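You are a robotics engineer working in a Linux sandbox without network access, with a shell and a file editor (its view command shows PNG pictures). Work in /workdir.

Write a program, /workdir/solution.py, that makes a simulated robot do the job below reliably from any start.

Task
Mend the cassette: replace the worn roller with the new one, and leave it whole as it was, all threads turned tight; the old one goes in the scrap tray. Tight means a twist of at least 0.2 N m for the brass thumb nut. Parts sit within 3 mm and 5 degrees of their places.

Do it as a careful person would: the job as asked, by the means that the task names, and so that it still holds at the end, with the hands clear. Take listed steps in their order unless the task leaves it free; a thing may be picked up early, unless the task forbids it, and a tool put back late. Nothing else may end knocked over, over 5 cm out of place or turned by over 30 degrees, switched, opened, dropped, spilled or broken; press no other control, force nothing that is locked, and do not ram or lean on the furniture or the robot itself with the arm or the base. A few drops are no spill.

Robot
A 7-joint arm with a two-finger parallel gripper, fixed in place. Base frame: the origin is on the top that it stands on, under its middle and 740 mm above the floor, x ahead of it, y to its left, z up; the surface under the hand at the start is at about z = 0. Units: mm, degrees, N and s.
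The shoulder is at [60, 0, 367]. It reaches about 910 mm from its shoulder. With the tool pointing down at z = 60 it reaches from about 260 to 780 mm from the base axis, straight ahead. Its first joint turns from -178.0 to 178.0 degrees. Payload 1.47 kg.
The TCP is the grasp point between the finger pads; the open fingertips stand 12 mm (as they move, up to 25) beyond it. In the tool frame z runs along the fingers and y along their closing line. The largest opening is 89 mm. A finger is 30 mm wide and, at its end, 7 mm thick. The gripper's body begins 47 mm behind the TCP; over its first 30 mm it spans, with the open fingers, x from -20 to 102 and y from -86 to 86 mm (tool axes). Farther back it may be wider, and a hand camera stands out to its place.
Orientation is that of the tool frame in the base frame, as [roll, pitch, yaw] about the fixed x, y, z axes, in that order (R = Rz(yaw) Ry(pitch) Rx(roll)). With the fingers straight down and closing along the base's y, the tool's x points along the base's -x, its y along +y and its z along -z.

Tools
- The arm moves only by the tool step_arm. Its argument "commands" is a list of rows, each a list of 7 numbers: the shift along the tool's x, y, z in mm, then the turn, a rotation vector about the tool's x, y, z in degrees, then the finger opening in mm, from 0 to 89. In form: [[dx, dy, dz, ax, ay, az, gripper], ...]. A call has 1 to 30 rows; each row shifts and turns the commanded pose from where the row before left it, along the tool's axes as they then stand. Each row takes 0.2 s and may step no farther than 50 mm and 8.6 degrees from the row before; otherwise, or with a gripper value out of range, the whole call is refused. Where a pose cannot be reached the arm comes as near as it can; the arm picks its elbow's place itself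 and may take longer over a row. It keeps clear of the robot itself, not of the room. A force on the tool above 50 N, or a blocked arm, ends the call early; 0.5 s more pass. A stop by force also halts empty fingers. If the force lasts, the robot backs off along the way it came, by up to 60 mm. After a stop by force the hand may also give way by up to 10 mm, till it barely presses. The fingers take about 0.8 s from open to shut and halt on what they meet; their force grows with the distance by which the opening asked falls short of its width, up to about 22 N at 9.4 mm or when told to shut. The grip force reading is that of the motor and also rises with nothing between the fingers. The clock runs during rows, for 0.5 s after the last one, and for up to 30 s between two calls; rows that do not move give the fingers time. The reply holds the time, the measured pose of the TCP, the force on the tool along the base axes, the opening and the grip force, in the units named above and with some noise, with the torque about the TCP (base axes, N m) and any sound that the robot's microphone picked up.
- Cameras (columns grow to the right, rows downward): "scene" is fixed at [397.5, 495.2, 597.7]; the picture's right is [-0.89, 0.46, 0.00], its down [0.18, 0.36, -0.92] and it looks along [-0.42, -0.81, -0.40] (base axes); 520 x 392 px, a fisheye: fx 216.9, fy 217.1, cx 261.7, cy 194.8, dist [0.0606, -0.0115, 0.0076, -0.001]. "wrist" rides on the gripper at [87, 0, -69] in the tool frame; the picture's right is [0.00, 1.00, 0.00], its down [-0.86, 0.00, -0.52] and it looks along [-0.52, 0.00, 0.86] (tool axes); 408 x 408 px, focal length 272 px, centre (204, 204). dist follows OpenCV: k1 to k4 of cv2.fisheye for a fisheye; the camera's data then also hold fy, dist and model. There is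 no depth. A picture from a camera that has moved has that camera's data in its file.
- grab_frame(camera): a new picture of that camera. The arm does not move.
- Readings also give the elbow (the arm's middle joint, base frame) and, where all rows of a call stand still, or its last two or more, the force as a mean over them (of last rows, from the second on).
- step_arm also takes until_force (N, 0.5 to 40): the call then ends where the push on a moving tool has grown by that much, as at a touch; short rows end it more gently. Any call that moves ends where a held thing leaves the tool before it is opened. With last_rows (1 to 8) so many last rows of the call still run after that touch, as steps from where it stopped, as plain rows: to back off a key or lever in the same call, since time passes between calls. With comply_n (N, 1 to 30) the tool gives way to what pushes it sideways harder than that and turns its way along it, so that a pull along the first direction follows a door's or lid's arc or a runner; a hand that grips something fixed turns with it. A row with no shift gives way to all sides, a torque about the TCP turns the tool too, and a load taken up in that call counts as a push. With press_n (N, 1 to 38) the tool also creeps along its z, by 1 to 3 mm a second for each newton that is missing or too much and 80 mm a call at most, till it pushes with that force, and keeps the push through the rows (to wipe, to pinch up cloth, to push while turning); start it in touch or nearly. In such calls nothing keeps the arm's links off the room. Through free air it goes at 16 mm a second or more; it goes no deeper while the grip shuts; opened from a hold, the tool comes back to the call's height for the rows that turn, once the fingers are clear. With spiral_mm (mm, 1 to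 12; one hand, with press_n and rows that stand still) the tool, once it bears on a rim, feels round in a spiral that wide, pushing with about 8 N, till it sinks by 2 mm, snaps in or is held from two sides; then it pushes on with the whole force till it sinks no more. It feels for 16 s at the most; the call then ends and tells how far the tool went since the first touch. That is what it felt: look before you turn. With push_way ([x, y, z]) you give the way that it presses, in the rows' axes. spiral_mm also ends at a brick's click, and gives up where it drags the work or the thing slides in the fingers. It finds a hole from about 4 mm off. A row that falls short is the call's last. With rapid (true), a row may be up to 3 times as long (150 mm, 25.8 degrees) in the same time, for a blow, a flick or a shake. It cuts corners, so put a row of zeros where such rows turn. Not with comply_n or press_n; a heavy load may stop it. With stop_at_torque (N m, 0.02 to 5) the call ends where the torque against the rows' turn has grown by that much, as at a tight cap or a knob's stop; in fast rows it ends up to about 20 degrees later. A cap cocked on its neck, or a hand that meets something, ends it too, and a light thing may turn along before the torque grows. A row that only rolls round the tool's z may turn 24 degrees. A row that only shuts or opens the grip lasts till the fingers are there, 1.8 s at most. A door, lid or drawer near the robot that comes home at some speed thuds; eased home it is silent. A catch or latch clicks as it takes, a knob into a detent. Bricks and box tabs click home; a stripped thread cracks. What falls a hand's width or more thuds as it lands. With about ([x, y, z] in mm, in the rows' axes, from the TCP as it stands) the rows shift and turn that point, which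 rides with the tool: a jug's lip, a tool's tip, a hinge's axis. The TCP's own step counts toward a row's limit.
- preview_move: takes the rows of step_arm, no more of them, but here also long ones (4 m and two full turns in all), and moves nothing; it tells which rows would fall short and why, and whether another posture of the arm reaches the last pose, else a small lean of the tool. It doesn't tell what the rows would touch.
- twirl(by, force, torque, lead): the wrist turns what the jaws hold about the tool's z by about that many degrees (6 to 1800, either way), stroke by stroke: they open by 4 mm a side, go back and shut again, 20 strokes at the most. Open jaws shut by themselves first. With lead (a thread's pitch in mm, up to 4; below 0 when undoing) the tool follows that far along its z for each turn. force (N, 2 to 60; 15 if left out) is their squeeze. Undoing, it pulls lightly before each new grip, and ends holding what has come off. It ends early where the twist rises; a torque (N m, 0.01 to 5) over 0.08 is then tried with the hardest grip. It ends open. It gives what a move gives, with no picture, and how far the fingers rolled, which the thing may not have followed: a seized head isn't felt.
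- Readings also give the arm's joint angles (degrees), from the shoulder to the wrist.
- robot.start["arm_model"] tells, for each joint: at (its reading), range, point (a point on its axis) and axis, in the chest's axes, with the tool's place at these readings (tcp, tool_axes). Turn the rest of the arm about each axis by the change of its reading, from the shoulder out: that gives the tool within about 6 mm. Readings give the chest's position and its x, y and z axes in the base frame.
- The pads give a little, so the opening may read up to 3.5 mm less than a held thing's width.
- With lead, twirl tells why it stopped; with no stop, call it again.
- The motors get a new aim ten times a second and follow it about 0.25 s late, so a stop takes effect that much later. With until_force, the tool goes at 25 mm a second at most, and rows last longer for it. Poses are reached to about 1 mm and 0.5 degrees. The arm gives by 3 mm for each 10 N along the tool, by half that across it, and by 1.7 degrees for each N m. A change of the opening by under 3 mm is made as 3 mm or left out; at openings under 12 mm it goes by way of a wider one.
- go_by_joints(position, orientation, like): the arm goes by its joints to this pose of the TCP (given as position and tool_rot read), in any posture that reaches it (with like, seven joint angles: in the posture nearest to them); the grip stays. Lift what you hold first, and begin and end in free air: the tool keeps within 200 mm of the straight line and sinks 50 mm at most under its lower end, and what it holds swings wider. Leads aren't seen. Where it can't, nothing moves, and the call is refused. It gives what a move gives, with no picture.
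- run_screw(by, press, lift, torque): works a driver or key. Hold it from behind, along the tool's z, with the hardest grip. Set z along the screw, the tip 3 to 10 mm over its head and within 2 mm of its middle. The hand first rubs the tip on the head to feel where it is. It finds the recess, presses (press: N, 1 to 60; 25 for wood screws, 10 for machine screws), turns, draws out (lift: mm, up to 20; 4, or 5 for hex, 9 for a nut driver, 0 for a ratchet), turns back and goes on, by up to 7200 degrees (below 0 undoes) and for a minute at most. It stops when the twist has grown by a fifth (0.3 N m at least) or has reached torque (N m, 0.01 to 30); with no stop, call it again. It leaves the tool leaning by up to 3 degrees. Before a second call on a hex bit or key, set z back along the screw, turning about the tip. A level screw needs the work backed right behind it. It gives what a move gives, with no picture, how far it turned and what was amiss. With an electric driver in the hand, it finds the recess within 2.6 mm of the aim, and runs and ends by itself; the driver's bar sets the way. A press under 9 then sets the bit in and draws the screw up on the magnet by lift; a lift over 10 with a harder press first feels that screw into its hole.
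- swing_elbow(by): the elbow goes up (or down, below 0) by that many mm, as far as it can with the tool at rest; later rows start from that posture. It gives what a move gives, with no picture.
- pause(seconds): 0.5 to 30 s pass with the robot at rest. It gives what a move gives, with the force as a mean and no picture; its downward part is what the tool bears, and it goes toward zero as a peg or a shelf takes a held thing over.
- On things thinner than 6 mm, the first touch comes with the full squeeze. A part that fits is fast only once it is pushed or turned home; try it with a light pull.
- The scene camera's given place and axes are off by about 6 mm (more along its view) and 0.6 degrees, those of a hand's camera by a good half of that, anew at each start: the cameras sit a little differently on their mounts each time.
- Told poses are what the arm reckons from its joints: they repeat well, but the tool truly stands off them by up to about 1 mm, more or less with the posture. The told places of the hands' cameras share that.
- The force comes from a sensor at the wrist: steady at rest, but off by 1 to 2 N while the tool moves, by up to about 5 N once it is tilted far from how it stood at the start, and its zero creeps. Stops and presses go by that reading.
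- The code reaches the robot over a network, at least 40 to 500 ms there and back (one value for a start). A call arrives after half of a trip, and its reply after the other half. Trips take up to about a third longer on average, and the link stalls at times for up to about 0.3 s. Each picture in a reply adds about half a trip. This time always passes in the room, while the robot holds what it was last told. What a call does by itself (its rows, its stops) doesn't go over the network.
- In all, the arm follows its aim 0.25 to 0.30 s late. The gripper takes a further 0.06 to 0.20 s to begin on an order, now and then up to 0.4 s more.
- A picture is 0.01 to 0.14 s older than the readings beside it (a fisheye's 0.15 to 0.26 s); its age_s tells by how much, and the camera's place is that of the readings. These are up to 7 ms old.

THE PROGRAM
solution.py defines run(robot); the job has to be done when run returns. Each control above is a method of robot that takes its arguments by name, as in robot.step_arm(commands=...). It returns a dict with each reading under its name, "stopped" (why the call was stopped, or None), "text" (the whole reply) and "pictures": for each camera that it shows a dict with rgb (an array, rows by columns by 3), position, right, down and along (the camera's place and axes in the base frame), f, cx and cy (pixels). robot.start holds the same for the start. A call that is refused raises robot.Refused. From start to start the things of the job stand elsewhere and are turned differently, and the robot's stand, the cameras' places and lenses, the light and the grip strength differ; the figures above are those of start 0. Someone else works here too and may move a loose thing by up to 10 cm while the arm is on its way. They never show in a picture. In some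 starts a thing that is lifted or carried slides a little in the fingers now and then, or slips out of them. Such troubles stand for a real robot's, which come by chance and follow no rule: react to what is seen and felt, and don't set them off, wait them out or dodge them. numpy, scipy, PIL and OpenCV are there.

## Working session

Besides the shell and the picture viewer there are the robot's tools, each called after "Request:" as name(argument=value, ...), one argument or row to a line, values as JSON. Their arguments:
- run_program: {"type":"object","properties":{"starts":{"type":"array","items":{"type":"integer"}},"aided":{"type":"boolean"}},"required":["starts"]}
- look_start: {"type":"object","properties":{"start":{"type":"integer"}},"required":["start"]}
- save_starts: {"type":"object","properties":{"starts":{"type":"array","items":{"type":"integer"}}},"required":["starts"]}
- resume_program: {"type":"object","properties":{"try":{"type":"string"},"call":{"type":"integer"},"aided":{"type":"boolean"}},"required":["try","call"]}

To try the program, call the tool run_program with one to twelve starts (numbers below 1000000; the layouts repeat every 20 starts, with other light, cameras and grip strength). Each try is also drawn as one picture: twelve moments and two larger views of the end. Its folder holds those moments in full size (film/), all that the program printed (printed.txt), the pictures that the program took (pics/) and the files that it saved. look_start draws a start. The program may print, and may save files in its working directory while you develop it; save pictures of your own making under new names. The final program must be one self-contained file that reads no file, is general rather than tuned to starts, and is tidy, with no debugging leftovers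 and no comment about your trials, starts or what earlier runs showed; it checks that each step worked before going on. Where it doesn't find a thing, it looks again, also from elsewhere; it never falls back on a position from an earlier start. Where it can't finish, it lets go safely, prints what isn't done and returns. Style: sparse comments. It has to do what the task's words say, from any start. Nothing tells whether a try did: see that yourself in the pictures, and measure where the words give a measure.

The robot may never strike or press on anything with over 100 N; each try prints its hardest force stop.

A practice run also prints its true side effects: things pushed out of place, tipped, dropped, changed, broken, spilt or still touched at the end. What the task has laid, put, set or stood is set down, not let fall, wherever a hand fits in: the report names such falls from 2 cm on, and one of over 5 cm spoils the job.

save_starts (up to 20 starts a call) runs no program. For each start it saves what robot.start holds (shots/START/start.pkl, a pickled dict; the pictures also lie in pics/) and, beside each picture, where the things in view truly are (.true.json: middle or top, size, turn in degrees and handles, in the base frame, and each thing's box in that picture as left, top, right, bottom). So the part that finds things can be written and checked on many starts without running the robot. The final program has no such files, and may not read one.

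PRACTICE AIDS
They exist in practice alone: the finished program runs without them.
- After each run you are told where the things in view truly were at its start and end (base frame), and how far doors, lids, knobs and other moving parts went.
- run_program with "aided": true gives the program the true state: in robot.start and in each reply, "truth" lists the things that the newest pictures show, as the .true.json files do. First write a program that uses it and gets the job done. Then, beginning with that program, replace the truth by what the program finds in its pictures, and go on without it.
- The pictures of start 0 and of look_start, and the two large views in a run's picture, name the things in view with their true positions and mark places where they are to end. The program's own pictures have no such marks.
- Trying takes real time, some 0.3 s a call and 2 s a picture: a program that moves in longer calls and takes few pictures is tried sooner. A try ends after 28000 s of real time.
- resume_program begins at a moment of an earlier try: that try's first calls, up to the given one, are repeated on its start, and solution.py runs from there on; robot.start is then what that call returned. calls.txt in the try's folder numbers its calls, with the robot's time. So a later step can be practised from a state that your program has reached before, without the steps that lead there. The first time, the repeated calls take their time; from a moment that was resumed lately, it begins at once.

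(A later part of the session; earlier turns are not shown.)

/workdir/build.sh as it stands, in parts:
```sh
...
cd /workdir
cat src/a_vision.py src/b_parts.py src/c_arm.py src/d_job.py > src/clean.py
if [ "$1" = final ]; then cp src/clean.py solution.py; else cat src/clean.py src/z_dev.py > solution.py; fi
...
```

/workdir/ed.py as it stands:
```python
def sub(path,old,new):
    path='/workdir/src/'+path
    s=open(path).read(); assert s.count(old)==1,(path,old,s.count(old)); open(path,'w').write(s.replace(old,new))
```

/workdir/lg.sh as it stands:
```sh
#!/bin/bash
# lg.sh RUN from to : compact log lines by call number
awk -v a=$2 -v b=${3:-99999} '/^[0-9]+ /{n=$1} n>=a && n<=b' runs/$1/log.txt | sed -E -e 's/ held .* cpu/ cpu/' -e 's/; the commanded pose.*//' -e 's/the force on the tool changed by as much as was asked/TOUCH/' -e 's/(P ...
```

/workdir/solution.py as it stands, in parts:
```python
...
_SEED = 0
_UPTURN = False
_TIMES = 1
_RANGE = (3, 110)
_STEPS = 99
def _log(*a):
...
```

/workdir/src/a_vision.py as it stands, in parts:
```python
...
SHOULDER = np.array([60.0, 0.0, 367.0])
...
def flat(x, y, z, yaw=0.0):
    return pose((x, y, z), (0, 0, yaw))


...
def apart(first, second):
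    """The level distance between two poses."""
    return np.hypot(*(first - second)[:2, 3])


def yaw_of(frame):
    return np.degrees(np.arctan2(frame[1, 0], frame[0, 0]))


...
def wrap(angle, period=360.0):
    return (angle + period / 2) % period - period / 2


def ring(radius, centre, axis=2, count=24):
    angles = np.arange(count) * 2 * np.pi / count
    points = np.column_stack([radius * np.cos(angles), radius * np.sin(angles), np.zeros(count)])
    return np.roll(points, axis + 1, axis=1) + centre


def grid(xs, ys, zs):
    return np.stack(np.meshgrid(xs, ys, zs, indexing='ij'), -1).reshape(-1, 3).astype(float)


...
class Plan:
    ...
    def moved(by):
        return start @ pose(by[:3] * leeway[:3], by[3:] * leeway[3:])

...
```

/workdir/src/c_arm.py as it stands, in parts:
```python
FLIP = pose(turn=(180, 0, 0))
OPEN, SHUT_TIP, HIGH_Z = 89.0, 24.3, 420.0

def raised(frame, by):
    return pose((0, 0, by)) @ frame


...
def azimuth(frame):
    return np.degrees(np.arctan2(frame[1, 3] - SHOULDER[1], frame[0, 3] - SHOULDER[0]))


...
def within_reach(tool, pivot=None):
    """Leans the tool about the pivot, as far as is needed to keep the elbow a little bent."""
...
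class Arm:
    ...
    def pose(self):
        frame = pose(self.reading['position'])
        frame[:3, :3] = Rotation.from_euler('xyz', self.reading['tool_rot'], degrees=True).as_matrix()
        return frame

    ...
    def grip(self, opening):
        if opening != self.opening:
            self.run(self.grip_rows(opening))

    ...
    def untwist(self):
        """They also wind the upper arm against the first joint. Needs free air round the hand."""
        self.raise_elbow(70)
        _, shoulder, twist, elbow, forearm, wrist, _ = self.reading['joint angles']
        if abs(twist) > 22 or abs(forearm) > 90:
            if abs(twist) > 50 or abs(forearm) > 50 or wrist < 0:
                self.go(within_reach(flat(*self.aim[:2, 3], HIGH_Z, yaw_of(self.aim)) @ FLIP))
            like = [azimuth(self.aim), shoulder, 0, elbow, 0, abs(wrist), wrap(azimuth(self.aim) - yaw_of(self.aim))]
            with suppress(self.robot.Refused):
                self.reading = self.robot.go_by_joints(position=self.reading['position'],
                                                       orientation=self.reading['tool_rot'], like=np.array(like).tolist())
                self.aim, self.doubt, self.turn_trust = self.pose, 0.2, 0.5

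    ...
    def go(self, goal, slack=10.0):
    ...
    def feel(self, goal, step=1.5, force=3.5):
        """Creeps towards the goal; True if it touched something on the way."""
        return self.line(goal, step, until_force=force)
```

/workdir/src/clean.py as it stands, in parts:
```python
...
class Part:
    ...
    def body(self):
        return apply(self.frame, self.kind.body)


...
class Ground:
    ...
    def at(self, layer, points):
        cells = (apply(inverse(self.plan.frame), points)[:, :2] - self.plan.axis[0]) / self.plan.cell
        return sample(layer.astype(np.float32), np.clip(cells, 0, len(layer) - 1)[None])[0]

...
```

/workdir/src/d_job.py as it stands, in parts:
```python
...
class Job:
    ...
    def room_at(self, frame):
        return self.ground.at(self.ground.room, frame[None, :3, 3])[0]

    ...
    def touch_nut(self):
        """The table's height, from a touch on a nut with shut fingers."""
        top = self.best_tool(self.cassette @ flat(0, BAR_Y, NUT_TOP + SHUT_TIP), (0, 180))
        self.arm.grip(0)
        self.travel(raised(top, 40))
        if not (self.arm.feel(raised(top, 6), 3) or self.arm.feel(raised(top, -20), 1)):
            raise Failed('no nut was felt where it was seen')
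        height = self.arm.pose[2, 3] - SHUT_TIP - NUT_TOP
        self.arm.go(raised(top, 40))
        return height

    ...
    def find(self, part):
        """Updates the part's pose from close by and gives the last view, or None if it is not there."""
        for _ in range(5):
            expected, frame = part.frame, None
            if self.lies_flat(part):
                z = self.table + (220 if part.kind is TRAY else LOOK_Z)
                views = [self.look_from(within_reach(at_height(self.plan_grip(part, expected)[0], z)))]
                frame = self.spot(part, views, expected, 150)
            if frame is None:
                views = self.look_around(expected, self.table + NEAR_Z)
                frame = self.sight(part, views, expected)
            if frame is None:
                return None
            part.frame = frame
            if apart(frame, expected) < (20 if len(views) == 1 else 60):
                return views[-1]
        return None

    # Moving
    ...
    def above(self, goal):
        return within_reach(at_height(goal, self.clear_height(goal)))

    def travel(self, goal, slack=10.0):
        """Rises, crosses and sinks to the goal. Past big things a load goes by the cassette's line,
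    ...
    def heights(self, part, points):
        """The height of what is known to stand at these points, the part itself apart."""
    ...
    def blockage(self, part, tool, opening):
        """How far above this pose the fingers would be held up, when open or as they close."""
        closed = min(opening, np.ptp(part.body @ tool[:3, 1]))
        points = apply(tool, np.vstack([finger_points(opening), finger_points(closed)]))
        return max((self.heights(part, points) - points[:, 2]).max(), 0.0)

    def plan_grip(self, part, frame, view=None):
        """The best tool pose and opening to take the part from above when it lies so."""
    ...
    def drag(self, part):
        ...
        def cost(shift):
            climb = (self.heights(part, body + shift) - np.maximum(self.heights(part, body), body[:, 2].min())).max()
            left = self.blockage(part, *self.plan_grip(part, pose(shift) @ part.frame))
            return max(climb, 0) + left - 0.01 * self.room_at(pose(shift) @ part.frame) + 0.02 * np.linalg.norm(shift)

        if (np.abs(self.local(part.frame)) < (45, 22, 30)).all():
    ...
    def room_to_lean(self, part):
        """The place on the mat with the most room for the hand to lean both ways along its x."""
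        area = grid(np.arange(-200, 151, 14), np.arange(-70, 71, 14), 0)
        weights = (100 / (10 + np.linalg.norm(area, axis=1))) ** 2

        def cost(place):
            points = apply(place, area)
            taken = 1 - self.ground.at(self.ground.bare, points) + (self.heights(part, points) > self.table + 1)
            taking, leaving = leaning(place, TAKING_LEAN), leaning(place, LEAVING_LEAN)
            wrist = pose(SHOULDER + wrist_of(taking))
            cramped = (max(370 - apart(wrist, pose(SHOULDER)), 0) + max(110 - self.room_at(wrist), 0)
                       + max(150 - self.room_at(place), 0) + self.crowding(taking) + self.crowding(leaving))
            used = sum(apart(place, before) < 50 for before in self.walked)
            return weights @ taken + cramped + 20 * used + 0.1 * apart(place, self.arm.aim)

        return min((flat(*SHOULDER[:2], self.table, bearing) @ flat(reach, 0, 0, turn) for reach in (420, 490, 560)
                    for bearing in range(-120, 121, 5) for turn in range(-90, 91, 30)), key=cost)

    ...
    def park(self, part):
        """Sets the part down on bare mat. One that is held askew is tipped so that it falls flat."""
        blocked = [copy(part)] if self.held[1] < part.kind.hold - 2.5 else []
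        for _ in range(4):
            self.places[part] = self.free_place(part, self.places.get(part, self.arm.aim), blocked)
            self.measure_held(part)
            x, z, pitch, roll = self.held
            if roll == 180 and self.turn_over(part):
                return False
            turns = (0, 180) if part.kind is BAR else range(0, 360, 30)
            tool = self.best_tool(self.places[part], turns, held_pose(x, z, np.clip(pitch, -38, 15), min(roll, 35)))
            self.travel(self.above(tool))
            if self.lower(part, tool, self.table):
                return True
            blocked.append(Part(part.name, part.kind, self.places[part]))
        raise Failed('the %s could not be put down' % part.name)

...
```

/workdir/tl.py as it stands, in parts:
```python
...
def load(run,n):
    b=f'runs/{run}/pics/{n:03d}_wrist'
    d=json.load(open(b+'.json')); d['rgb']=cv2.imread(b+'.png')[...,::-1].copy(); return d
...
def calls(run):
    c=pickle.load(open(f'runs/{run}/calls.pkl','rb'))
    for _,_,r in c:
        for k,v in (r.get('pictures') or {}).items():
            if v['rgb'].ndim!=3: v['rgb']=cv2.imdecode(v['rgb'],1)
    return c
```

```bash
cd /workdir && W=230 ./lg.sh 031_start235 0 | tail -48; cat runs/031_start235/printed.txt | head
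```

```text
342 t647 go<travel<look_around<find 11 [710.0, 310.6, 200.6] [177.0, 0.5, 125.4] F [-0.6, 0.4, 0.6] M -0.01 w 88.4 0.0 j [25, 60, 0, 45, 0, 70, -100] 
  ## sight (new roller) -> <[731.3 321.7  29.7] y21.7 X[0.51 0.2  0.84] Z[-0.62 -0.59  0.52]> cpu 3.2
SIGHT 350 new roller truth [([271.0, -41.0, 29.0], 104, 123)] err [0.3, 0.7, -0.3]
351 t659 grip<close_on 1 [710.5, 310.5, 200.2] [-178.0, 2.3, -116.1] F [-0.46, -0.13, 0.58] M 0.0 w 65.5 0.1 j [39, 65, -35, 44, 33, 74, 130] 
352 t661 untwist<travel<close_on 0 [711.1, 310.8, 200.3] [-178.1, 2.1, -116.3] F [-0.8, -0.1, 0.8] M -0.02 w 65.5 0.2 j [26, 61, -1, 44, 1, 71, 141] 
353 t668 go<travel<close_on 30 [723.1, 318.3, 200.3] [172.8, -1.2, 106.0] F [-0.8, -0.1, 0.8] M -0.02 w 65.5 0.0 j [13, 62, 28, 47, -27, 67, -70] 
354 t671 go<travel<close_on 13 [729.6, 319.8, 200.5] [179.3, 9.2, -157.9] F [-0.4, -0.5, 0.2] M 0.01 w 65.5 0.1 j [8, 65, 42, 48, -41, 67, -162] 
355 t673 go<travel<close_on 2 [729.6, 321.3, 123.9] [179.2, 9.1, -158.6] F [-0.4, -0.1, 0.4] M -0.01 w 65.5 0.0 j [8, 71, 39, 49, -42, 60, -160] 
356 t677 feel<close_on 14 [728.7, 319.9, 57.3] [179.2, 9.1, -158.6] F [-0.8, 0.0, 0.4] M -0.01 w 65.5 0.1 j [9, 78, 37, 46, -43, 55, -161] 
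357 t679 feel<close_on 7 [729.6, 320.6, 52.8] [179.4, 9.1, -158.5] F [-0.3, 0.1, 1.1] M 0.0 w 65.5 0.5 j [10, 79, 37, 45, -43, 55, -161] stopped in row 6: TOUCH
358 t680 go<close_on 1 [729.2, 320.5, 53.3] [179.2, 9.1, -158.5] F [-1.0, -0.2, 0.2] M -0.02 w 65.5 0.0 j [10, 79, 37, 45, -43, 55, -161] 
359 t682 go<rise<close_on 2 [729.1, 319.6, 122.3] [179.2, 9.1, -158.6] F [-0.8, 0.0, 0.0] M 0.0 w 65.5 0.1 j [8, 71, 38, 50, -41, 59, -161] 
  ## close_on (new roller) -> False cpu 0.0
360 t684 grip<look_around<find 1 [729.1, 319.6, 122.3] [179.2, 9.1, -158.6] F [-0.76, 0.0, 0.04] M 0.0 w 88.4 0.0 j [8, 71, 38, 50, -41, 59, -161] 
361 t685 go<travel<look_around<find 2 [728.2, 320.2, 198.9] [179.2, 9.0, -158.5] F [-0.6, -0.2, -0.1] M 0.0 w 88.4 0.1 j [8, 65, 40, 48, -39, 67, -162] 
362 t687 untwist<travel<look_around<find 0 [728.2, 320.4, 198.5] [179.0, 8.8, -158.3] F [-0.6, -0.3, 0.1] M -0.01 w 88.4 0.1 j [22, 59, 6, 49, -6, 62, -174] 
363 t690 go<travel<look_around<find 11 [710.0, 309.8, 200.6] [176.9, 0.6, 125.2] F [-0.3, -0.3, 0.2] M -0.02 w 88.4 0.1 j [27, 60, -4, 46, 3, 70, -101] 
  ## sight (new roller) -> <[730.8 321.1  30.6] y20.4 X[0.49 0.18 0.85] Z[-0.63 -0.6   0.49]> cpu 3.6
SIGHT 371 new roller truth [([271.0, -41.0, 29.0], 104, 123)] err [-0.2, 0.1, 0.6]
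372 t704 grip<drag 1 [710.6, 309.5, 200.3] [-178.0, 2.5, -117.6] F [-0.56, -0.06, 0.48] M -0.01 w 0.0 22.7 j [40, 65, -38, 44, 36, 74, 131] 
373 t705 untwist<travel<drag 0 [710.6, 309.9, 199.9] [-177.9, 2.5, -117.7] F [-0.4, -0.2, 0.1] M 0.0 w 0.0 22.9 j [27, 60, -5, 46, 4, 70, 141] 
374 t709 go<travel<drag 16 [731.2, 320.6, 200.4] [-175.9, -8.1, 0.1] F [-0.6, 0.1, 0.5] M -0.02 w 0.0 22.3 j [20, 60, 11, 48, -11, 63, 29] 
375 t710 go<travel<drag 2 [730.9, 321.4, 122.8] [-176.5, -7.1, -0.2] F [-0.9, 0.4, 0.5] M -0.03 w 0.0 22.6 j [20, 68, 10, 46, -11, 57, 29] 
376 t712 feel<drag 6 [728.5, 320.6, 107.8] [-178.1, -3.5, 0.0] F [-0.5, -0.5, 0.2] M 0.0 w 0.0 23.0 j [23, 82, 9, 21, -10, 72, 27] 
377 t714 drag 8 [729.2, 305.9, 92.9] [-178.0, -3.7, -0.1] F [-0.7, -0.2, 0.4] M 0.0 w 0.0 23.3 j [24, 91, 10, 7, -10, 77, 25] 
378 t716 go<rise<drag 1 [730.0, 305.2, 122.9] [-178.0, -3.7, -0.1] F [-0.1, 0.2, 1.5] M -0.01 w 0.0 22.7 j [24, 89, 10, 6, -10, 80, 25] 
  ## drag (new roller) -> None cpu 0.5
379 t718 grip<look_around<find 1 [729.8, 305.1, 122.0] [-178.1, -3.6, -0.1] F [-0.59, -0.05, 0.33] M -0.02 w 88.7 0.0 j [24, 89, 10, 6, -10, 80, 25] 
380 t719 go<travel<look_around<find 2 [729.5, 305.6, 200.1] [-177.5, -5.5, -0.1] F [-0.3, 0.4, 0.2] M -0.02 w 88.7 0.0 j [24, 84, 9, 2, -9, 87, 25] 
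381 t720 go<travel<look_around<find 1 [709.8, 305.3, 200.5] [-178.9, -2.7, 0.0] F [-0.1, -0.1, 0.2] M 0.0 w 88.7 0.2 j [25, 86, 9, -1, -9, 92, 25] 
  ## sight (new roller) -> <[731.3 321.5  30.3] y21.9 X[0.51 0.21 0.83] Z[-0.85 -0.02  0.53]> cpu 3.8
SIGHT 389 new roller truth [([271.0, -41.0, 29.0], 104, 123)] err [0.3, 0.5, 0.3]
390 t734 grip<close_on 1 [710.5, 305.1, 200.4] [178.2, 2.1, 160.0] F [-0.8, -0.15, 0.39] M 0.0 w 65.5 0.0 j [25, 85, 9, 0, -9, 92, -134] 
391 t737 go<travel<close_on 6 [729.6, 321.4, 200.9] [179.6, 8.8, -158.0] F [-0.4, -0.5, 0.4] M 0.0 w 65.5 0.1 j [28, 85, 63, -2, -64, 86, -175] 
392 t739 go<travel<close_on 2 [730.8, 321.8, 122.0] [179.6, 8.7, -158.2] F [-0.5, -0.4, 0.6] M 0.0 w 65.5 0.1 j [30, 91, 88, -3, -88, 80, -175] 
393 t742 feel<close_on 14 [728.3, 319.7, 57.4] [179.6, 8.8, -158.1] F [-1.2, 0.2, 0.6] M -0.02 w 65.5 0.1 j [29, 97, 87, -2, -87, 74, -175] 
394 t744 feel<close_on 7 [728.9, 319.6, 52.4] [179.7, 8.8, -158.2] F [-1.1, 0.4, 1.0] M -0.02 w 65.5 0.0 j [28, 97, 86, -1, -87, 73, -174] stopped in row 7: TOUCH
395 t746 go<close_on 1 [728.7, 319.4, 52.9] [179.6, 8.8, -158.2] F [-0.7, -0.2, 0.4] M -0.01 w 65.5 0.0 j [28, 97, 87, -2, -87, 73, -175] 
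396 t747 go<rise<close_on 2 [730.8, 320.2, 99.2] [179.6, 8.8, -158.2] F [-0.6, -0.7, 0.6] M 0.0 w 65.5 0.0 j [29, 93, 89, -3, -89, 78, -175] 
397 t748 go<rise<close_on 1 [730.8, 320.6, 122.6] [179.6, 8.3, -158.7] F [-0.7, -0.2, 0.6] M -0.01 w 65.5 0.2 j [29, 91, 88, -2, -88, 80, -174] 
  ## close_on (new roller) -> False cpu 0.0
398 t750 grip<look_around<find 1 [730.8, 320.6, 122.7] [179.6, 8.3, -158.7] F [-0.67, -0.26, 0.55] M 0.0 w 88.7 0.1 j [29, 91, 88, -2, -88, 80, -174] 
399 t752 go<travel<look_around<find 2 [729.2, 318.5, 200.9] [179.6, 8.7, -158.7] F [-0.8, -0.3, 0.3] M -0.01 w 88.7 0.2 j [29, 84, 89, -3, -90, 87, -175] 
400 t753 raise_elbow<untwist<travel<look_around<find 0 [729.1, 318.6, 201.0] [179.6, 8.7, -158.7] F [-1.3, -0.2, 0.5] M -0.02 w 88.7 0.1 j [29, 83, 93, -3, -94, 87, -175] 
401 t754 go<untwist<travel<look_around<find 6 [730.6, 319.3, 225.5] [179.2, 9.8, -158.7] F [-0.5, 0.1, 1.0] M -0.03 w 88.7 0.1 j [29, 81, 89, -3, -90, 88, -175] 
402 t755 go<untwist<travel<look_around<find 5 [731.8, 321.4, 295.2] [179.1, 13.4, -158.6] F [-0.1, 0.3, -0.1] M -0.02 w 88.7 0.0 j [30, 76, 87, -3, -88, 90, -175] 
  ## attempt (new roller) RAISED Failed('the arm could not get where it had to')
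403 t756 withdraw 1 [732.1, 320.3, 294.3] [179.2, 13.4, -158.7] F [-0.34, -0.03, 0.37] M -0.02 w 88.7 0.0 j [30, 76, 87, -3, -88, 90, -175] 
Stopped: the arm could not get where it had to. Not done: put in the new roller; put back the keeper bars; screw on the thumb nuts; check the cassette.
```

```bash
cd /workdir && ls runs/031_start235/pics | tail -12; python3 - <<'E'
import pickle,cv2,numpy as np
C=pickle.load(open('runs/031_start235/calls.pkl','rb'))
ims=[cv2.imdecode(C[k][2]['pictures']['wrist']['rgb'],1)[...,::-1] for k in (344,346,348,350) if 'pictures' in C[k][2] and C[k][2]['pictures']]
cv2.imwrite('tmp/m.png',np.hstack(ims))
E
```

```text
422_wrist.json
422_wrist.png
424_wrist.json
424_wrist.png
437_wrist.json
437_wrist.png
439_wrist.json
439_wrist.png
441_wrist.json
441_wrist.png
443_wrist.json
443_wrist.png
```

View /workdir/tmp/m.png

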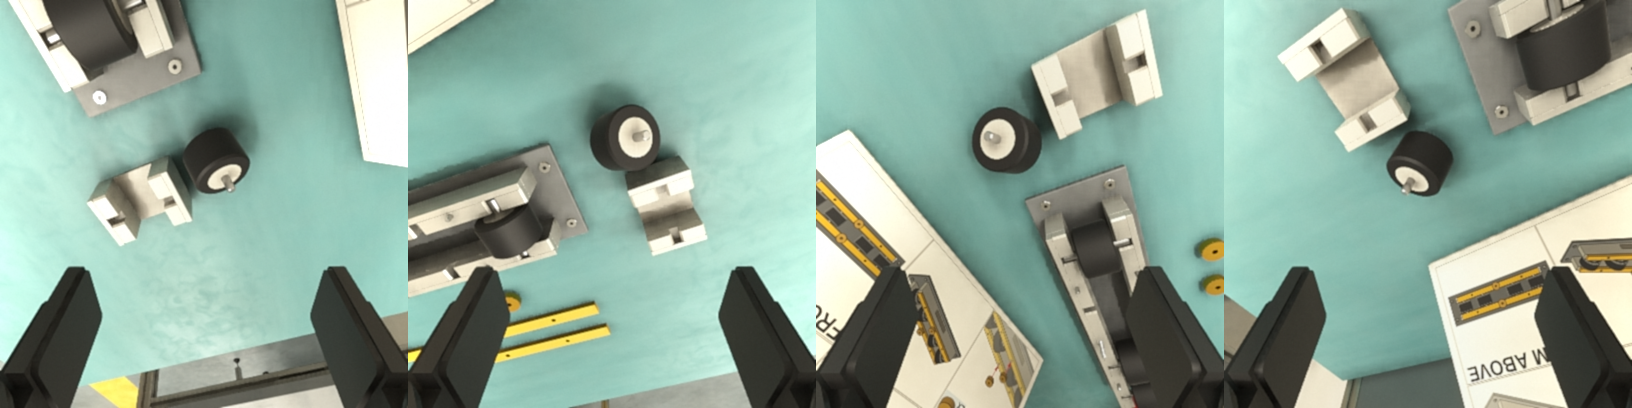

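```bash
cd /workdir && mkdir -p old/src_v6 && cp src/*.py old/src_v6/ && python3 - <<'E'
from ed import sub
sub('d_job.py','''            climb = (self.heights(part, body + shift) - np.maximum(self.heights(part, body), body[:, 2].min())).max()
            left = self.blockage(part, *self.plan_grip(part, pose(shift) @ part.frame))
            return max(climb, 0) + left - 0.01 * self.room_at(pose(shift) @ part.frame) + 0.02 * np.linalg.norm(shift)
''','''            moved = pose(shift) @ part.frame
            climb = (self.heights(part, body + shift) - np.maximum(self.heights(part, body), body[:, 2].min())).max()
            bare = self.ground.at(self.ground.bare, ring(45, moved[:3, 3])).mean()
            return (max(climb, 0) + self.blockage(part, *self.plan_grip(part, moved)) - 4 * bare
                    - 0.01 * self.room_at(moved) + 0.02 * np.linalg.norm(shift)
                    + 0.03 * max(apart(moved, pose(SHOULDER)) - 700, 0))
''')
sub('d_job.py','''        arm.grip(0)
        self.travel(self.above(tool))
        if arm.feel(raised(tool, 10), 5, 5)''','''        tool = within_reach(tool, raised(tool, -SHUT_TIP))
        arm.grip(0)
        self.travel(self.above(tool))
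        if arm.feel(raised(tool, 10), 5, 5)''')
sub('d_job.py','''        for _ in range(5):
            expected, frame = part.frame, None''','''        for _ in range(4):
            expected, frame = part.frame, None''')
sub('d_job.py','''            if apart(frame, expected) < (20 if len(views) == 1 else 60):
                return views[-1]
        return None
''','''            if apart(frame, expected) < (20 if len(views) == 1 else 60):
                break
        return views[-1]
''')
sub('d_job.py','''        area = grid(np.arange(-200, 151, 14), np.arange(-70, 71, 14), 0)''','''        area = grid(np.arange(-200, 151, 14), np.arange(-98, 99, 14), 0)''')
sub('d_job.py','''            taken = 1 - self.ground.at(self.ground.bare, points) + (self.heights(part, points) > self.table + 1)
''','''            heights = self.heights(part, points) - self.table
            taken = 1 - self.ground.at(self.ground.bare, points) + (heights > 1) + 8 * (heights > 20)
''')
sub('c_arm.py','''        if abs(twist) > 22 or abs(forearm) > 90:
            if abs(twist) > 50 or abs(forearm) > 50 or wrist < 0:
                self.go(within_reach(flat(*self.aim[:2, 3], HIGH_Z, yaw_of(self.aim)) @ FLIP))
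            like = [azimuth(self.aim), shoulder, 0, elbow, 0, abs(wrist), wrap(azimuth(self.aim) - yaw_of(self.aim))]
''','''        if abs(twist) > 22 or abs(forearm) > 90 or elbow < STRAIGHT_ELBOW:
            if abs(twist) > 50 or abs(forearm) > 50 or wrist < 0:
                self.go(within_reach(flat(*self.aim[:2, 3], HIGH_Z, yaw_of(self.aim)) @ FLIP), np.inf)
            like = [azimuth(self.aim), shoulder, 0, max(elbow, 2 * STRAIGHT_ELBOW), 0, abs(wrist),
                    wrap(azimuth(self.aim) - yaw_of(self.aim))]
''')
sub('c_arm.py','''OPEN, SHUT_TIP, HIGH_Z = 89.0, 24.3, 420.0''','''OPEN, SHUT_TIP, HIGH_Z, STRAIGHT_ELBOW = 89.0, 24.3, 420.0, 25.0''')
E
sed -n 1,80p src/a_vision.py; cat build.sh
```

```text
"""Replaces the worn roller of the cassette, seeing with the wrist camera. Units: mm, degrees, N."""
from contextlib import suppress
from copy import copy
from dataclasses import dataclass, replace
from functools import partial

import cv2
import numpy as np
from scipy import ndimage
from scipy.optimize import least_squares
from scipy.spatial.distance import cdist
from scipy.spatial.transform import Rotation

# The cassette's frame has x along the bars and its origin on the table, between the studs.
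BAR_Y, PIN_X = 32.0, 100.0
PLATE_TOP, WALL_TOP, BAR_TOP, NUT_TOP = 8.0, 50.0, 58.0, 70.0
AXLE_Z, SLOTS, ROLLER_RADIUS = 44.0, (-140.0, -60.0, 60.0, 140.0), 27.0
CASSETTE_HALF = (200.0, 55.0)

SHOULDER = np.array([60.0, 0.0, 367.0])


class Failed(Exception):
    """The job cannot go on."""


class Dropped(Exception):
    """The part has left the fingers."""


def pose(position=(0, 0, 0), turn=(0, 0, 0)):
    """A 4 x 4 pose from a position and a rotation vector."""
    result = np.eye(4)
    result[:3, :3] = Rotation.from_rotvec(np.radians(turn)).as_matrix()
    result[:3, 3] = position
    return result


def flat(x, y, z, yaw=0.0):
    return pose((x, y, z), (0, 0, yaw))


def inverse(frame):
    return np.linalg.inv(frame)


def apply(frame, points):
    return np.asarray(points, float) @ frame[:3, :3].T + frame[:3, 3]


def apart(first, second):
    """The level distance between two poses."""
    return np.hypot(*(first - second)[:2, 3])


def yaw_of(frame):
    return np.degrees(np.arctan2(frame[1, 0], frame[0, 0]))


def turn_of(frame):
    return np.degrees(Rotation.from_matrix(frame[:3, :3]).as_rotvec())


def wrap(angle, period=360.0):
    return (angle + period / 2) % period - period / 2


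def ring(radius, centre, axis=2, count=24):
    angles = np.arange(count) * 2 * np.pi / count
    points = np.column_stack([radius * np.cos(angles), radius * np.sin(angles), np.zeros(count)])
    return np.roll(points, axis + 1, axis=1) + centre


def grid(xs, ys, zs):
    return np.stack(np.meshgrid(xs, ys, zs, indexing='ij'), -1).reshape(-1, 3).astype(float)


def sample(image, pixels):
    pixels = np.clip(pixels, -10, 10000).astype(np.float32)
    return cv2.remap(image, pixels[..., 0], pixels[..., 1], cv2.INTER_LINEAR)
#!/bin/bash
cd /workdir
cat src/a_vision.py src/b_parts.py src/c_arm.py src/d_job.py > src/clean.py
if [ "$1" = final ]; then cp src/clean.py solution.py; else cat src/clean.py src/z_dev.py > solution.py; fi
python3 -c "import ast,sys; ast.parse(open('solution.py').read())" && wc -l solution.py
```

```bash
cd /workdir && ./build.sh && sed -i "s/^_UPTURN = False/_UPTURN = True/; s/^_STEPS = 99/_STEPS = 2/" solution.py && grep -n "^_UPTURN\|^_STEPS\|^_INJECT" solution.py; cat ev.sh
```

```text
1697 solution.py
1577:_INJECT = {}
1579:_UPTURN = True
1582:_STEPS = 2
#!/bin/bash
# ev.sh RUN... : events of runs
for r in "$@"; do echo "== $r"; awk '/^[0-9]+ /{n=$1} /left the tool|INJECT |## (sight|search|drag|turn_over|room_to)|## (attempt|insert|screw_on|unscrew|lower|close_on|lift).*(False|RAISED)|SIGHT|Traceback/{print n": "$0}' runs/$r/log.txt | sed -E -e 's/ cpu .*//' -e 's/ F \[.*held thing left.*/ LEFT/' | cut -c1-${W:-150}; done
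```

Request:
run_program(
  starts=[253,240,241,242,243,244,245,246,247,248],
  aided=true,
)

```text
start 253: the program ran to its end; ended at 355 s after 158 calls; force stops 0; side effects: none; picture: runs/032_start253/film.png
truly, at the start (base frame, mm): roller middle [270.0, 330.0, 44.0], turned 0.0 degrees; roller middle [350.0, 330.0, 44.0], turned 0.0 degrees; roller middle [510.0, 146.0, 27.0], turned -145.0 degrees; roller middle [550.0, 330.0, 44.0], turned 0.0 degrees; keeper bar middle [410.0, 298.0, 54.0], turned 0.0 degrees; keeper bar middle [410.0, 362.0, 54.0], turned 0.0 degrees; brass thumb nut middle [410.0, 298.0, 64.0], turned 0.0 degrees; brass thumb nut middle [410.0, 362.0, 64.0], turned 0.0 degrees; worn roller middle [470.0, 330.0, 44.0], turned 0.0 degrees; scrap tray top [110.0, 310.0, 4.0], turned 0.0 degrees; scrap tray middle [110.0, 310.0, 20.0], turned 0.0 degrees
truly, at the end (base frame, mm): roller middle [270.0, 330.0, 44.0], turned 0.0 degrees; roller middle [350.0, 330.0, 44.0], turned 0.0 degrees; roller middle [510.0, 146.0, 27.0], turned -145.0 degrees; roller middle [550.0, 330.0, 44.0], turned 0.0 degrees; keeper bar middle [410.0, 298.0, 54.0], turned 0.0 degrees; keeper bar middle [410.0, 362.0, 54.0], turned 0.0 degrees; brass thumb nut middle [70.0, 496.0, 6.0], turned -104.0 degrees; brass thumb nut middle [352.0, 204.0, 6.0], turned -128.0 degrees; worn roller middle [470.0, 330.0, 44.0], turned 0.0 degrees; scrap tray top [110.0, 310.0, 4.0], turned 0.0 degrees; scrap tray middle [110.0, 310.0, 20.0], turned 0.0 degrees; roller stand middle [700.0, 290.0, 20.0], turned 0.0 degrees; leaflet middle [479.0, 583.0, 133.0], turned 1.0 degrees
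Done. Twists: 0.00 and 0.00 N m.

start 240: the program ran to its end; ended at 296 s after 155 calls; force stops 0; side effects: none; picture: runs/032_start240/film.png
truly, at the start (base frame, mm): roller middle [608.0, 212.0, 44.0], turned -135.0 degrees; roller middle [552.0, 155.0, 44.0], turned -135.0 degrees; roller middle [497.0, -184.0, 27.0], turned -41.0 degrees; roller middle [410.0, 14.0, 44.0], turned -135.0 degrees; keeper bar middle [487.0, 136.0, 54.0], turned -135.0 degrees; keeper bar middle [532.0, 90.0, 54.0], turned -135.0 degrees; brass thumb nut middle [487.0, 136.0, 64.0], turned -135.0 degrees; brass thumb nut middle [532.0, 90.0, 64.0], turned -135.0 degrees; worn roller middle [467.0, 71.0, 44.0], turned -135.0 degrees; roller stand middle [276.0, -64.0, 20.0], turned -135.0 degrees; leaflet middle [755.0, -5.0, 133.0], turned -140.0 degrees
truly, at the end (base frame, mm): roller middle [608.0, 212.0, 44.0], turned -135.0 degrees; roller middle [552.0, 155.0, 44.0], turned -135.0 degrees; roller middle [497.0, -184.0, 27.0], turned -41.0 degrees; roller middle [410.0, 14.0, 44.0], turned -135.0 degrees; keeper bar middle [487.0, 136.0, 54.0], turned -135.0 degrees; keeper bar middle [532.0, 90.0, 54.0], turned -135.0 degrees; brass thumb nut middle [459.0, 408.0, 6.0], turned 60.0 degrees; brass thumb nut middle [378.0, 159.0, 6.0], turned -51.0 degrees; worn roller middle [467.0, 71.0, 44.0], turned -135.0 degrees; scrap tray top [707.0, 339.0, 4.0], turned -135.0 degrees; roller stand middle [276.0, -64.0, 20.0], turned -135.0 degrees; scrap tray middle [707.0, 339.0, 20.0], turned -135.0 degrees; leaflet middle [755.0, -5.0, 133.0], turned -140.0 degrees
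Done. Twists: 0.00 and 0.00 N m.

start 241: the program ran to its end; ended at 429 s after 252 calls; force stops 0; side effects: none; picture: runs/032_start241/film.png
truly, at the start (base frame, mm): roller middle [280.0, 580.0, 44.0], turned -90.0 degrees; roller middle [280.0, 500.0, 44.0], turned -90.0 degrees; roller middle [338.0, 153.0, 27.0], turned 135.0 degrees; roller middle [280.0, 300.0, 44.0], turned -90.0 degrees; keeper bar middle [248.0, 440.0, 54.0], turned -90.0 degrees; keeper bar middle [312.0, 440.0, 54.0], turned -90.0 degrees; brass thumb nut middle [248.0, 440.0, 64.0], turned -90.0 degrees; brass thumb nut middle [312.0, 440.0, 64.0], turned -90.0 degrees; worn roller middle [280.0, 380.0, 44.0], turned -90.0 degrees; scrap tray top [260.0, 740.0, 4.0], turned -90.0 degrees; roller stand middle [240.0, 150.0, 20.0], turned -90.0 degrees; leaflet middle [529.0, 459.0, 133.0], turned -81.0 degrees
truly, at the end (base frame, mm): roller middle [280.0, 580.0, 44.0], turned -90.0 degrees; roller middle [280.0, 501.0, 44.0], turned -90.0 degrees; roller middle [338.0, 153.0, 27.0], turned 135.0 degrees; roller middle [280.0, 300.0, 44.0], turned -90.0 degrees; keeper bar middle [248.0, 440.0, 54.0], turned -90.0 degrees; keeper bar middle [312.0, 440.0, 54.0], turned -90.0 degrees; brass thumb nut middle [4.0, 567.0, 6.0], turned 139.0 degrees; brass thumb nut middle [155.0, 379.0, 6.0], turned -45.0 degrees; worn roller middle [280.0, 380.0, 44.0], turned -90.0 degrees; scrap tray top [260.0, 740.0, 4.0], turned -90.0 degrees; roller stand middle [240.0, 150.0, 20.0], turned -90.0 degrees; leaflet middle [529.0, 459.0, 133.0], turned -81.0 degrees; scrap tray middle [260.0, 740.0, 20.0], turned -90.0 degrees
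Done. Twists: 0.00 and 0.00 N m.

start 242: the program ran to its end; ended at 344 s after 152 calls; force stops 0; side effects: none; picture: runs/032_start242/film.png
truly, at the start (base frame, mm): roller middle [537.0, 283.0, 44.0], turned -135.0 degrees; roller middle [481.0, 226.0, 44.0], turned -135.0 degrees; roller middle [417.0, -76.0, 27.0], turned 37.0 degrees; roller middle [339.0, 85.0, 44.0], turned -135.0 degrees; keeper bar middle [416.0, 206.0, 54.0], turned -135.0 degrees; keeper bar middle [461.0, 161.0, 54.0], turned -135.0 degrees; brass thumb nut middle [416.0, 206.0, 64.0], turned -135.0 degrees; brass thumb nut middle [461.0, 161.0, 64.0], turned -135.0 degrees; worn roller middle [396.0, 141.0, 44.0], turned -135.0 degrees; scrap tray top [636.0, 410.0, 4.0], turned -135.0 degrees; roller stand middle [205.0, 7.0, 20.0], turned -135.0 degrees; leaflet middle [652.0, 30.0, 133.0], turned -131.0 degrees; scrap tray middle [636.0, 410.0, 20.0], turned -135.0 degrees
truly, at the end (base frame, mm): roller middle [537.0, 283.0, 44.0], turned -135.0 degrees; roller middle [481.0, 226.0, 44.0], turned -135.0 degrees; roller middle [417.0, -76.0, 27.0], turned 37.0 degrees; roller middle [339.0, 85.0, 44.0], turned -135.0 degrees; keeper bar middle [416.0, 206.0, 54.0], turned -135.0 degrees; keeper bar middle [461.0, 161.0, 54.0], turned -135.0 degrees; brass thumb nut middle [392.0, 464.0, 6.0], turned 10.0 degrees; brass thumb nut middle [391.0, 315.0, 6.0], turned -2.0 degrees; worn roller middle [396.0, 141.0, 44.0], turned -135.0 degrees; scrap tray top [636.0, 410.0, 4.0], turned -135.0 degrees; scrap tray middle [636.0, 410.0, 20.0], turned -135.0 degrees; leaflet middle [652.0, 30.0, 133.0], turned -131.0 degrees; roller stand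 middle [205.0, 7.0, 20.0], turned -135.0 degrees
Done. Twists: 0.00 and 0.00 N m.

start 243: the program ran to its end; ended at 362 s after 154 calls; force stops 0; side effects: none; picture: runs/032_start243/film.png
truly, at the start (base frame, mm): roller middle [608.0, 212.0, 44.0], turned -135.0 degrees; roller middle [552.0, 155.0, 44.0], turned -135.0 degrees; roller middle [332.0, -127.0, 27.0], turned 174.0 degrees; roller middle [410.0, 14.0, 44.0], turned -135.0 degrees; keeper bar middle [487.0, 136.0, 54.0], turned -135.0 degrees; keeper bar middle [532.0, 90.0, 54.0], turned -135.0 degrees; brass thumb nut middle [532.0, 90.0, 64.0], turned -135.0 degrees; worn roller middle [467.0, 71.0, 44.0], turned -135.0 degrees; scrap tray top [707.0, 339.0, 4.0], turned -135.0 degrees; leaflet middle [623.0, -110.0, 133.0], turned -133.0 degrees; roller stand middle [276.0, -64.0, 20.0], turned -135.0 degrees
truly, at the end (base frame, mm): roller middle [608.0, 212.0, 44.0], turned -135.0 degrees; roller middle [552.0, 155.0, 44.0], turned -135.0 degrees; roller middle [332.0, -127.0, 27.0], turned 174.0 degrees; roller middle [410.0, 14.0, 44.0], turned -135.0 degrees; keeper bar middle [487.0, 136.0, 54.0], turned -135.0 degrees; keeper bar middle [532.0, 90.0, 54.0], turned -135.0 degrees; brass thumb nut middle [378.0, 160.0, 6.0], turned -45.0 degrees; worn roller middle [467.0, 71.0, 44.0], turned -135.0 degrees; scrap tray top [707.0, 339.0, 4.0], turned -135.0 degrees; roller stand middle [276.0, -64.0, 20.0], turned -135.0 degrees; leaflet middle [623.0, -110.0, 133.0], turned -133.0 degrees; scrap tray middle [707.0, 339.0, 20.0], turned -135.0 degrees
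Done. Twists: 0.00 and 0.00 N m.

start 244: the program ran to its end; ended at 337 s after 155 calls; force stops 0; side effects: none; picture: runs/032_start244/film.png
truly, at the start (base frame, mm): roller middle [330.0, 530.0, 44.0], turned -90.0 degrees; roller middle [330.0, 450.0, 44.0], turned -90.0 degrees; roller middle [431.0, 200.0, 27.0], turned 72.0 degrees; roller middle [330.0, 250.0, 44.0], turned -90.0 degrees; keeper bar middle [298.0, 390.0, 54.0], turned -90.0 degrees; keeper bar middle [362.0, 390.0, 54.0], turned -90.0 degrees; brass thumb nut middle [298.0, 390.0, 64.0], turned -90.0 degrees; brass thumb nut middle [362.0, 390.0, 64.0], turned -90.0 degrees; worn roller middle [330.0, 330.0, 44.0], turned -90.0 degrees; scrap tray top [310.0, 690.0, 4.0], turned -90.0 degrees
truly, at the end (base frame, mm): 
Done. Twists: 0.00 and 0.00 N m.

start 245: the program ran to its end; ended at 422 s after 203 calls; force stops 0; side effects: none; picture: runs/032_start245/film.png
truly, at the start (base frame, mm): roller middle [280.0, 480.0, 44.0], turned -90.0 degrees; roller middle [280.0, 400.0, 44.0], turned -90.0 degrees; roller middle [380.0, 356.0, 27.0], turned 173.0 degrees; roller middle [280.0, 200.0, 44.0], turned -90.0 degrees; keeper bar middle [248.0, 340.0, 54.0], turned -90.0 degrees; keeper bar middle [312.0, 340.0, 54.0], turned -90.0 degrees; brass thumb nut middle [248.0, 340.0, 64.0], turned -90.0 degrees; brass thumb nut middle [312.0, 340.0, 64.0], turned -90.0 degrees; worn roller middle [280.0, 280.0, 44.0], turned -90.0 degrees; scrap tray top [260.0, 640.0, 4.0], turned -90.0 degrees; roller stand middle [240.0, 50.0, 20.0], turned -90.0 degrees; leaflet middle [580.0, 364.0, 133.0], turned -88.0 degrees
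truly, at the end (base frame, mm): roller middle [280.0, 480.0, 44.0], turned -90.0 degrees; roller middle [280.0, 400.0, 44.0], turned -90.0 degrees; roller middle [380.0, 356.0, 27.0], turned 173.0 degrees; roller middle [280.0, 200.0, 44.0], turned -90.0 degrees; keeper bar middle [248.0, 340.0, 54.0], turned -90.0 degrees; keeper bar middle [312.0, 340.0, 54.0], turned -90.0 degrees; brass thumb nut middle [154.0, 371.0, 6.0], turned 91.0 degrees; brass thumb nut middle [154.0, 430.0, 6.0], turned 17.0 degrees; worn roller middle [280.0, 280.0, 44.0], turned -90.0 degrees; scrap tray top [260.0, 640.0, 4.0], turned -90.0 degrees; scrap tray middle [260.0, 640.0, 20.0], turned -90.0 degrees; roller stand middle [240.0, 50.0, 20.0], turned -90.0 degrees; leaflet middle [580.0, 364.0, 133.0], turned -88.0 degrees
Done. Twists: 0.00 and 0.00 N m.

start 246: the program ran to its end; ended at 355 s after 153 calls; force stops 0; side effects: none; picture: runs/032_start246/film.png
truly, at the start (base frame, mm): roller middle [220.0, 330.0, 44.0], turned 0.0 degrees; roller middle [300.0, 330.0, 44.0], turned 0.0 degrees; roller middle [546.0, 444.0, 27.0], turned -134.0 degrees; roller middle [500.0, 330.0, 44.0], turned 0.0 degrees; keeper bar middle [360.0, 298.0, 54.0], turned 0.0 degrees; keeper bar middle [360.0, 362.0, 54.0], turned 0.0 degrees; brass thumb nut middle [360.0, 298.0, 64.0], turned 0.0 degrees; brass thumb nut middle [360.0, 362.0, 64.0], turned 0.0 degrees; worn roller middle [420.0, 330.0, 44.0], turned 0.0 degrees; leaflet middle [240.0, 555.0, 133.0], turned 17.0 degrees; scrap tray middle [60.0, 310.0, 20.0], turned 0.0 degrees
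truly, at the end (base frame, mm): roller middle [220.0, 330.0, 44.0], turned 0.0 degrees; roller middle [300.0, 330.0, 44.0], turned 0.0 degrees; roller middle [546.0, 444.0, 27.0], turned -134.0 degrees; roller middle [500.0, 330.0, 44.0], turned 0.0 degrees; keeper bar middle [360.0, 298.0, 54.0], turned 0.0 degrees; keeper bar middle [360.0, 362.0, 54.0], turned 0.0 degrees; brass thumb nut middle [361.0, 205.0, 6.0], turned -94.0 degrees; brass thumb nut middle [420.0, 204.0, 6.0], turned -133.0 degrees; worn roller middle [420.0, 330.0, 44.0], turned 0.0 degrees; scrap tray top [60.0, 310.0, 4.0], turned 0.0 degrees; roller stand middle [650.0, 290.0, 20.0], turned 0.0 degrees; leaflet middle [240.0, 555.0, 133.0], turned 17.0 degrees; scrap tray middle [60.0, 310.0, 20.0], turned 0.0 degrees
Done. Twists: 0.00 and 0.00 N m.

start 247: the program ran to its end; ended at 335 s after 155 calls; force stops 0; side effects: none; picture: runs/032_start247/film.png
truly, at the start (base frame, mm): roller middle [280.0, 480.0, 44.0], turned -90.0 degrees; roller middle [280.0, 400.0, 44.0], turned -90.0 degrees; roller middle [127.0, 476.0, 27.0], turned 22.0 degrees; roller middle [280.0, 200.0, 44.0], turned -90.0 degrees; keeper bar middle [248.0, 340.0, 54.0], turned -90.0 degrees; keeper bar middle [312.0, 340.0, 54.0], turned -90.0 degrees; brass thumb nut middle [248.0, 340.0, 64.0], turned -90.0 degrees; brass thumb nut middle [312.0, 340.0, 64.0], turned -90.0 degrees; worn roller middle [280.0, 280.0, 44.0], turned -90.0 degrees; scrap tray top [260.0, 640.0, 4.0], turned -90.0 degrees; scrap tray middle [260.0, 640.0, 20.0], turned -90.0 degrees; roller stand middle [240.0, 50.0, 20.0], turned -90.0 degrees
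truly, at the end (base frame, mm): roller middle [280.0, 480.0, 44.0], turned -90.0 degrees; roller middle [280.0, 400.0, 44.0], turned -90.0 degrees; roller middle [127.0, 476.0, 27.0], turned 22.0 degrees; roller middle [280.0, 200.0, 44.0], turned -90.0 degrees; keeper bar middle [248.0, 340.0, 54.0], turned -90.0 degrees; keeper bar middle [312.0, 340.0, 54.0], turned -90.0 degrees; brass thumb nut middle [94.0, 370.0, 6.0], turned 32.0 degrees; worn roller middle [280.0, 280.0, 44.0], turned -90.0 degrees; scrap tray top [260.0, 640.0, 4.0], turned -90.0 degrees; scrap tray middle [260.0, 640.0, 20.0], turned -90.0 degrees; roller stand middle [240.0, 50.0, 20.0], turned -90.0 degrees
Done. Twists: 0.00 and 0.00 N m.

start 248: the program ran to its end; ended at 334 s after 151 calls; force stops 0; side effects: none; picture: runs/032_start248/film.png
truly, at the start (base frame, mm): roller middle [280.0, 480.0, 44.0], turned -90.0 degrees; roller middle [280.0, 400.0, 44.0], turned -90.0 degrees; roller middle [427.0, 33.0, 27.0], turned -2.0 degrees; roller middle [280.0, 200.0, 44.0], turned -90.0 degrees; keeper bar middle [248.0, 340.0, 54.0], turned -90.0 degrees; keeper bar middle [312.0, 340.0, 54.0], turned -90.0 degrees; brass thumb nut middle [248.0, 340.0, 64.0], turned -90.0 degrees; brass thumb nut middle [312.0, 340.0, 64.0], turned -90.0 degrees; worn roller middle [280.0, 280.0, 44.0], turned -90.0 degrees; scrap tray top [260.0, 640.0, 4.0], turned -90.0 degrees; leaflet middle [498.0, 420.0, 133.0], turned -84.0 degrees; roller stand middle [240.0, 50.0, 20.0], turned -90.0 degrees
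truly, at the end (base frame, mm): 
Done. Twists: 0.00 and 0.00 N m.
```

```bash
cd /workdir && for s in 253 240 241 242 243 244 245 246 247 248; do echo "== $s: $(grep -c '## turn_over' runs/032_start$s/log.txt)"; grep -E "^[0-9]+ t[0-9]+ (grip<turn_over|turn_over)" runs/032_start$s/log.txt | awk '{for(i=1;i<=NF;i++){if($i=="w")w=$(i+1); if($i=="j")j=$(i+1)$(i+2)$(i+6)}; printf "%s:%s%s ", $1,w,j}'; echo; done; W=140 ./ev.sh 032_start241 032_start245
```

```text
== 253: 1
85:38.4[106,44,59, 88:27.7[106,45,60, 92:34.6[44,58,51, 95:34.6[106,44,59, 98:27.0[106,46,60, 102:33.8[44,58,51, 
== 240: 1
86:37.9[-19,78,-30, 89:26.7[-19,80,-30, 93:34.0[52,67,76, 96:34.0[-18,78,-31, 99:26.5[-18,79,-31, 103:33.6[51,67,75, 
== 241: 1
84:38.4[39,72,-36, 87:27.6[39,74,-36, 91:34.5[96,67,77, 94:34.5[40,72,-36, 97:26.7[40,73,-37, 101:33.9[95,67,77, 
== 242: 1
83:38.4[112,73,-35, 86:27.7[111,74,-35, 90:34.6[53,67,76, 93:34.6[112,73,-35, 96:27.0[112,74,-35, 100:33.8[53,67,77, 
== 243: 1
85:38.1[-19,78,-31, 88:26.9[-19,79,-31, 92:33.9[52,67,76, 95:33.9[-18,78,-31, 98:26.9[-18,79,-31, 102:33.9[51,67,76, 
== 244: 1
86:37.9[24,75,-33, 89:26.8[24,77,-33, 93:34.0[89,67,76, 96:34.0[25,75,-33, 99:26.8[25,76,-33, 103:34.0[88,67,76, 
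== 245: 2
109:38.4[26,82,-29, 112:27.3[26,83,-28, 116:34.1[106,67,75, 119:34.1[25,83,-28, 122:26.7[26,84,-28, 126:34.1[106,68,75, 
== 246: 1

== 247: 1
85:38.4[-68,58,47, 88:27.2[-68,59,47, 92:34.4[31,36,25, 95:34.4[-73,61,46, 98:27.7[-73,63,46, 102:34.4[24,35,27, 
== 248: 1
82:38.4[45,70,-40, 85:27.2[45,71,-40, 89:34.4[93,68,78, 92:34.4[45,69,-40, 95:26.9[45,71,-40, 99:33.9[92,68,78, 
== 032_start241
76:   ## room_to_lean (thumb nut) -> <[ 11.2 557.9   0.6] y125.0> held (-0.01,21.70,0.00,0.00)
104:   ## turn_over (thumb nut) -> True held (-0.79,21.70,0.00,0.00)
146: 146 t278 go<travel<park 10 [234.9, 409.4, 110.8] [179.9, 0.1, -172.5] LEFT
149:   ## attempt (thumb nut) -> False held (-0.31,21.70,0.00,0.00)
161:   ## sight (thumb nut) -> <[272.  416.6  21.3] y177.8 X[-0.18  0.01 -0.98] Z[-0.46  0.88  0.09]> held (-0.31,21.70,0.00,0.00)
161: SIGHT 161 thumb nut truth [([-22.0, 8.0, 21.0], -65, 90)] err [0.0, -0.4, -0.7]
168:   ## drag (thumb nut) -> None held (-0.31,21.70,0.00,0.00)
179:   ## sight (thumb nut) -> <[273.2 428.8  14.9] y0.0> held (-0.31,21.70,0.00,0.00)
179: SIGHT 179 thumb nut truth [([-10.0, 7.0, 13.0], -136, 0)] err [0.2, -0.2, 0.9]
186:   ## drag (thumb nut) -> None held (-0.31,21.70,0.00,0.00)
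196:   ## sight (thumb nut) -> <[278.8 439.   15.3] y0.0> held (-0.31,21.70,0.00,0.00)
196: SIGHT 196 thumb nut truth [([0.0, 1.0, 13.0], -136, 0)] err [-0.2, -1.0, 1.3]
203:   ## drag (thumb nut) -> None held (-0.31,21.70,0.00,0.00)
213:   ## sight (thumb nut) -> <[279.1 439.4  15. ] y0.0> held (-0.31,21.70,0.00,0.00)
213: SIGHT 213 thumb nut truth [([0.0, 1.0, 13.0], -136, 0)] err [0.1, -0.6, 1.0]
221: 221 t387 go<rise<lift<pick_up 3 [278.9, 439.6, 108.7] [-179.9, 0.0, 0.2] LEFT
222:   ## lift (thumb nut) RAISED Dropped()
224:   ## attempt (thumb nut) -> False held (0.30,20.67,0.00,0.00)
234:   ## sight (thumb nut) -> <[279.5 443.5  14.8] y0.0> held (0.30,20.67,0.00,0.00)
234: SIGHT 234 thumb nut truth [([4.0, -0.0, 13.0], -136, 0)] err [-0.5, -0.5, 0.8]
== 032_start245
74:   ## room_to_lean (thumb nut) -> <[ 11.2 557.9  -0. ] y125.0> held (-0.58,21.70,0.00,0.00)
75: 75 t153 go<travel<turn_over 14 [125.5, 450.5, 108.9] [-179.9, 0.1, 173.3] LEFT
76:   ## turn_over (thumb nut) RAISED Dropped()
78:   ## attempt (thumb nut) -> False held (-0.58,21.70,0.00,0.00)
90:   ## sight (thumb nut) -> <[158.1 382.2   6.4] y0.0> held (-0.58,21.70,0.00,0.00)
90: SIGHT 90 thumb nut truth [] err []
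101:   ## room_to_lean (thumb nut) -> <[ 11.2 557.9  -0. ] y125.0> held (-1.59,20.70,0.00,180.00)
129:   ## turn_over (thumb nut) -> True held (-0.50,20.70,0.00,180.00)
129:   ## attempt (thumb nut) -> False held (-0.50,20.70,0.00,180.00)
141:   ## close_on (thumb nut) -> False held (-0.50,20.70,0.00,180.00)
```

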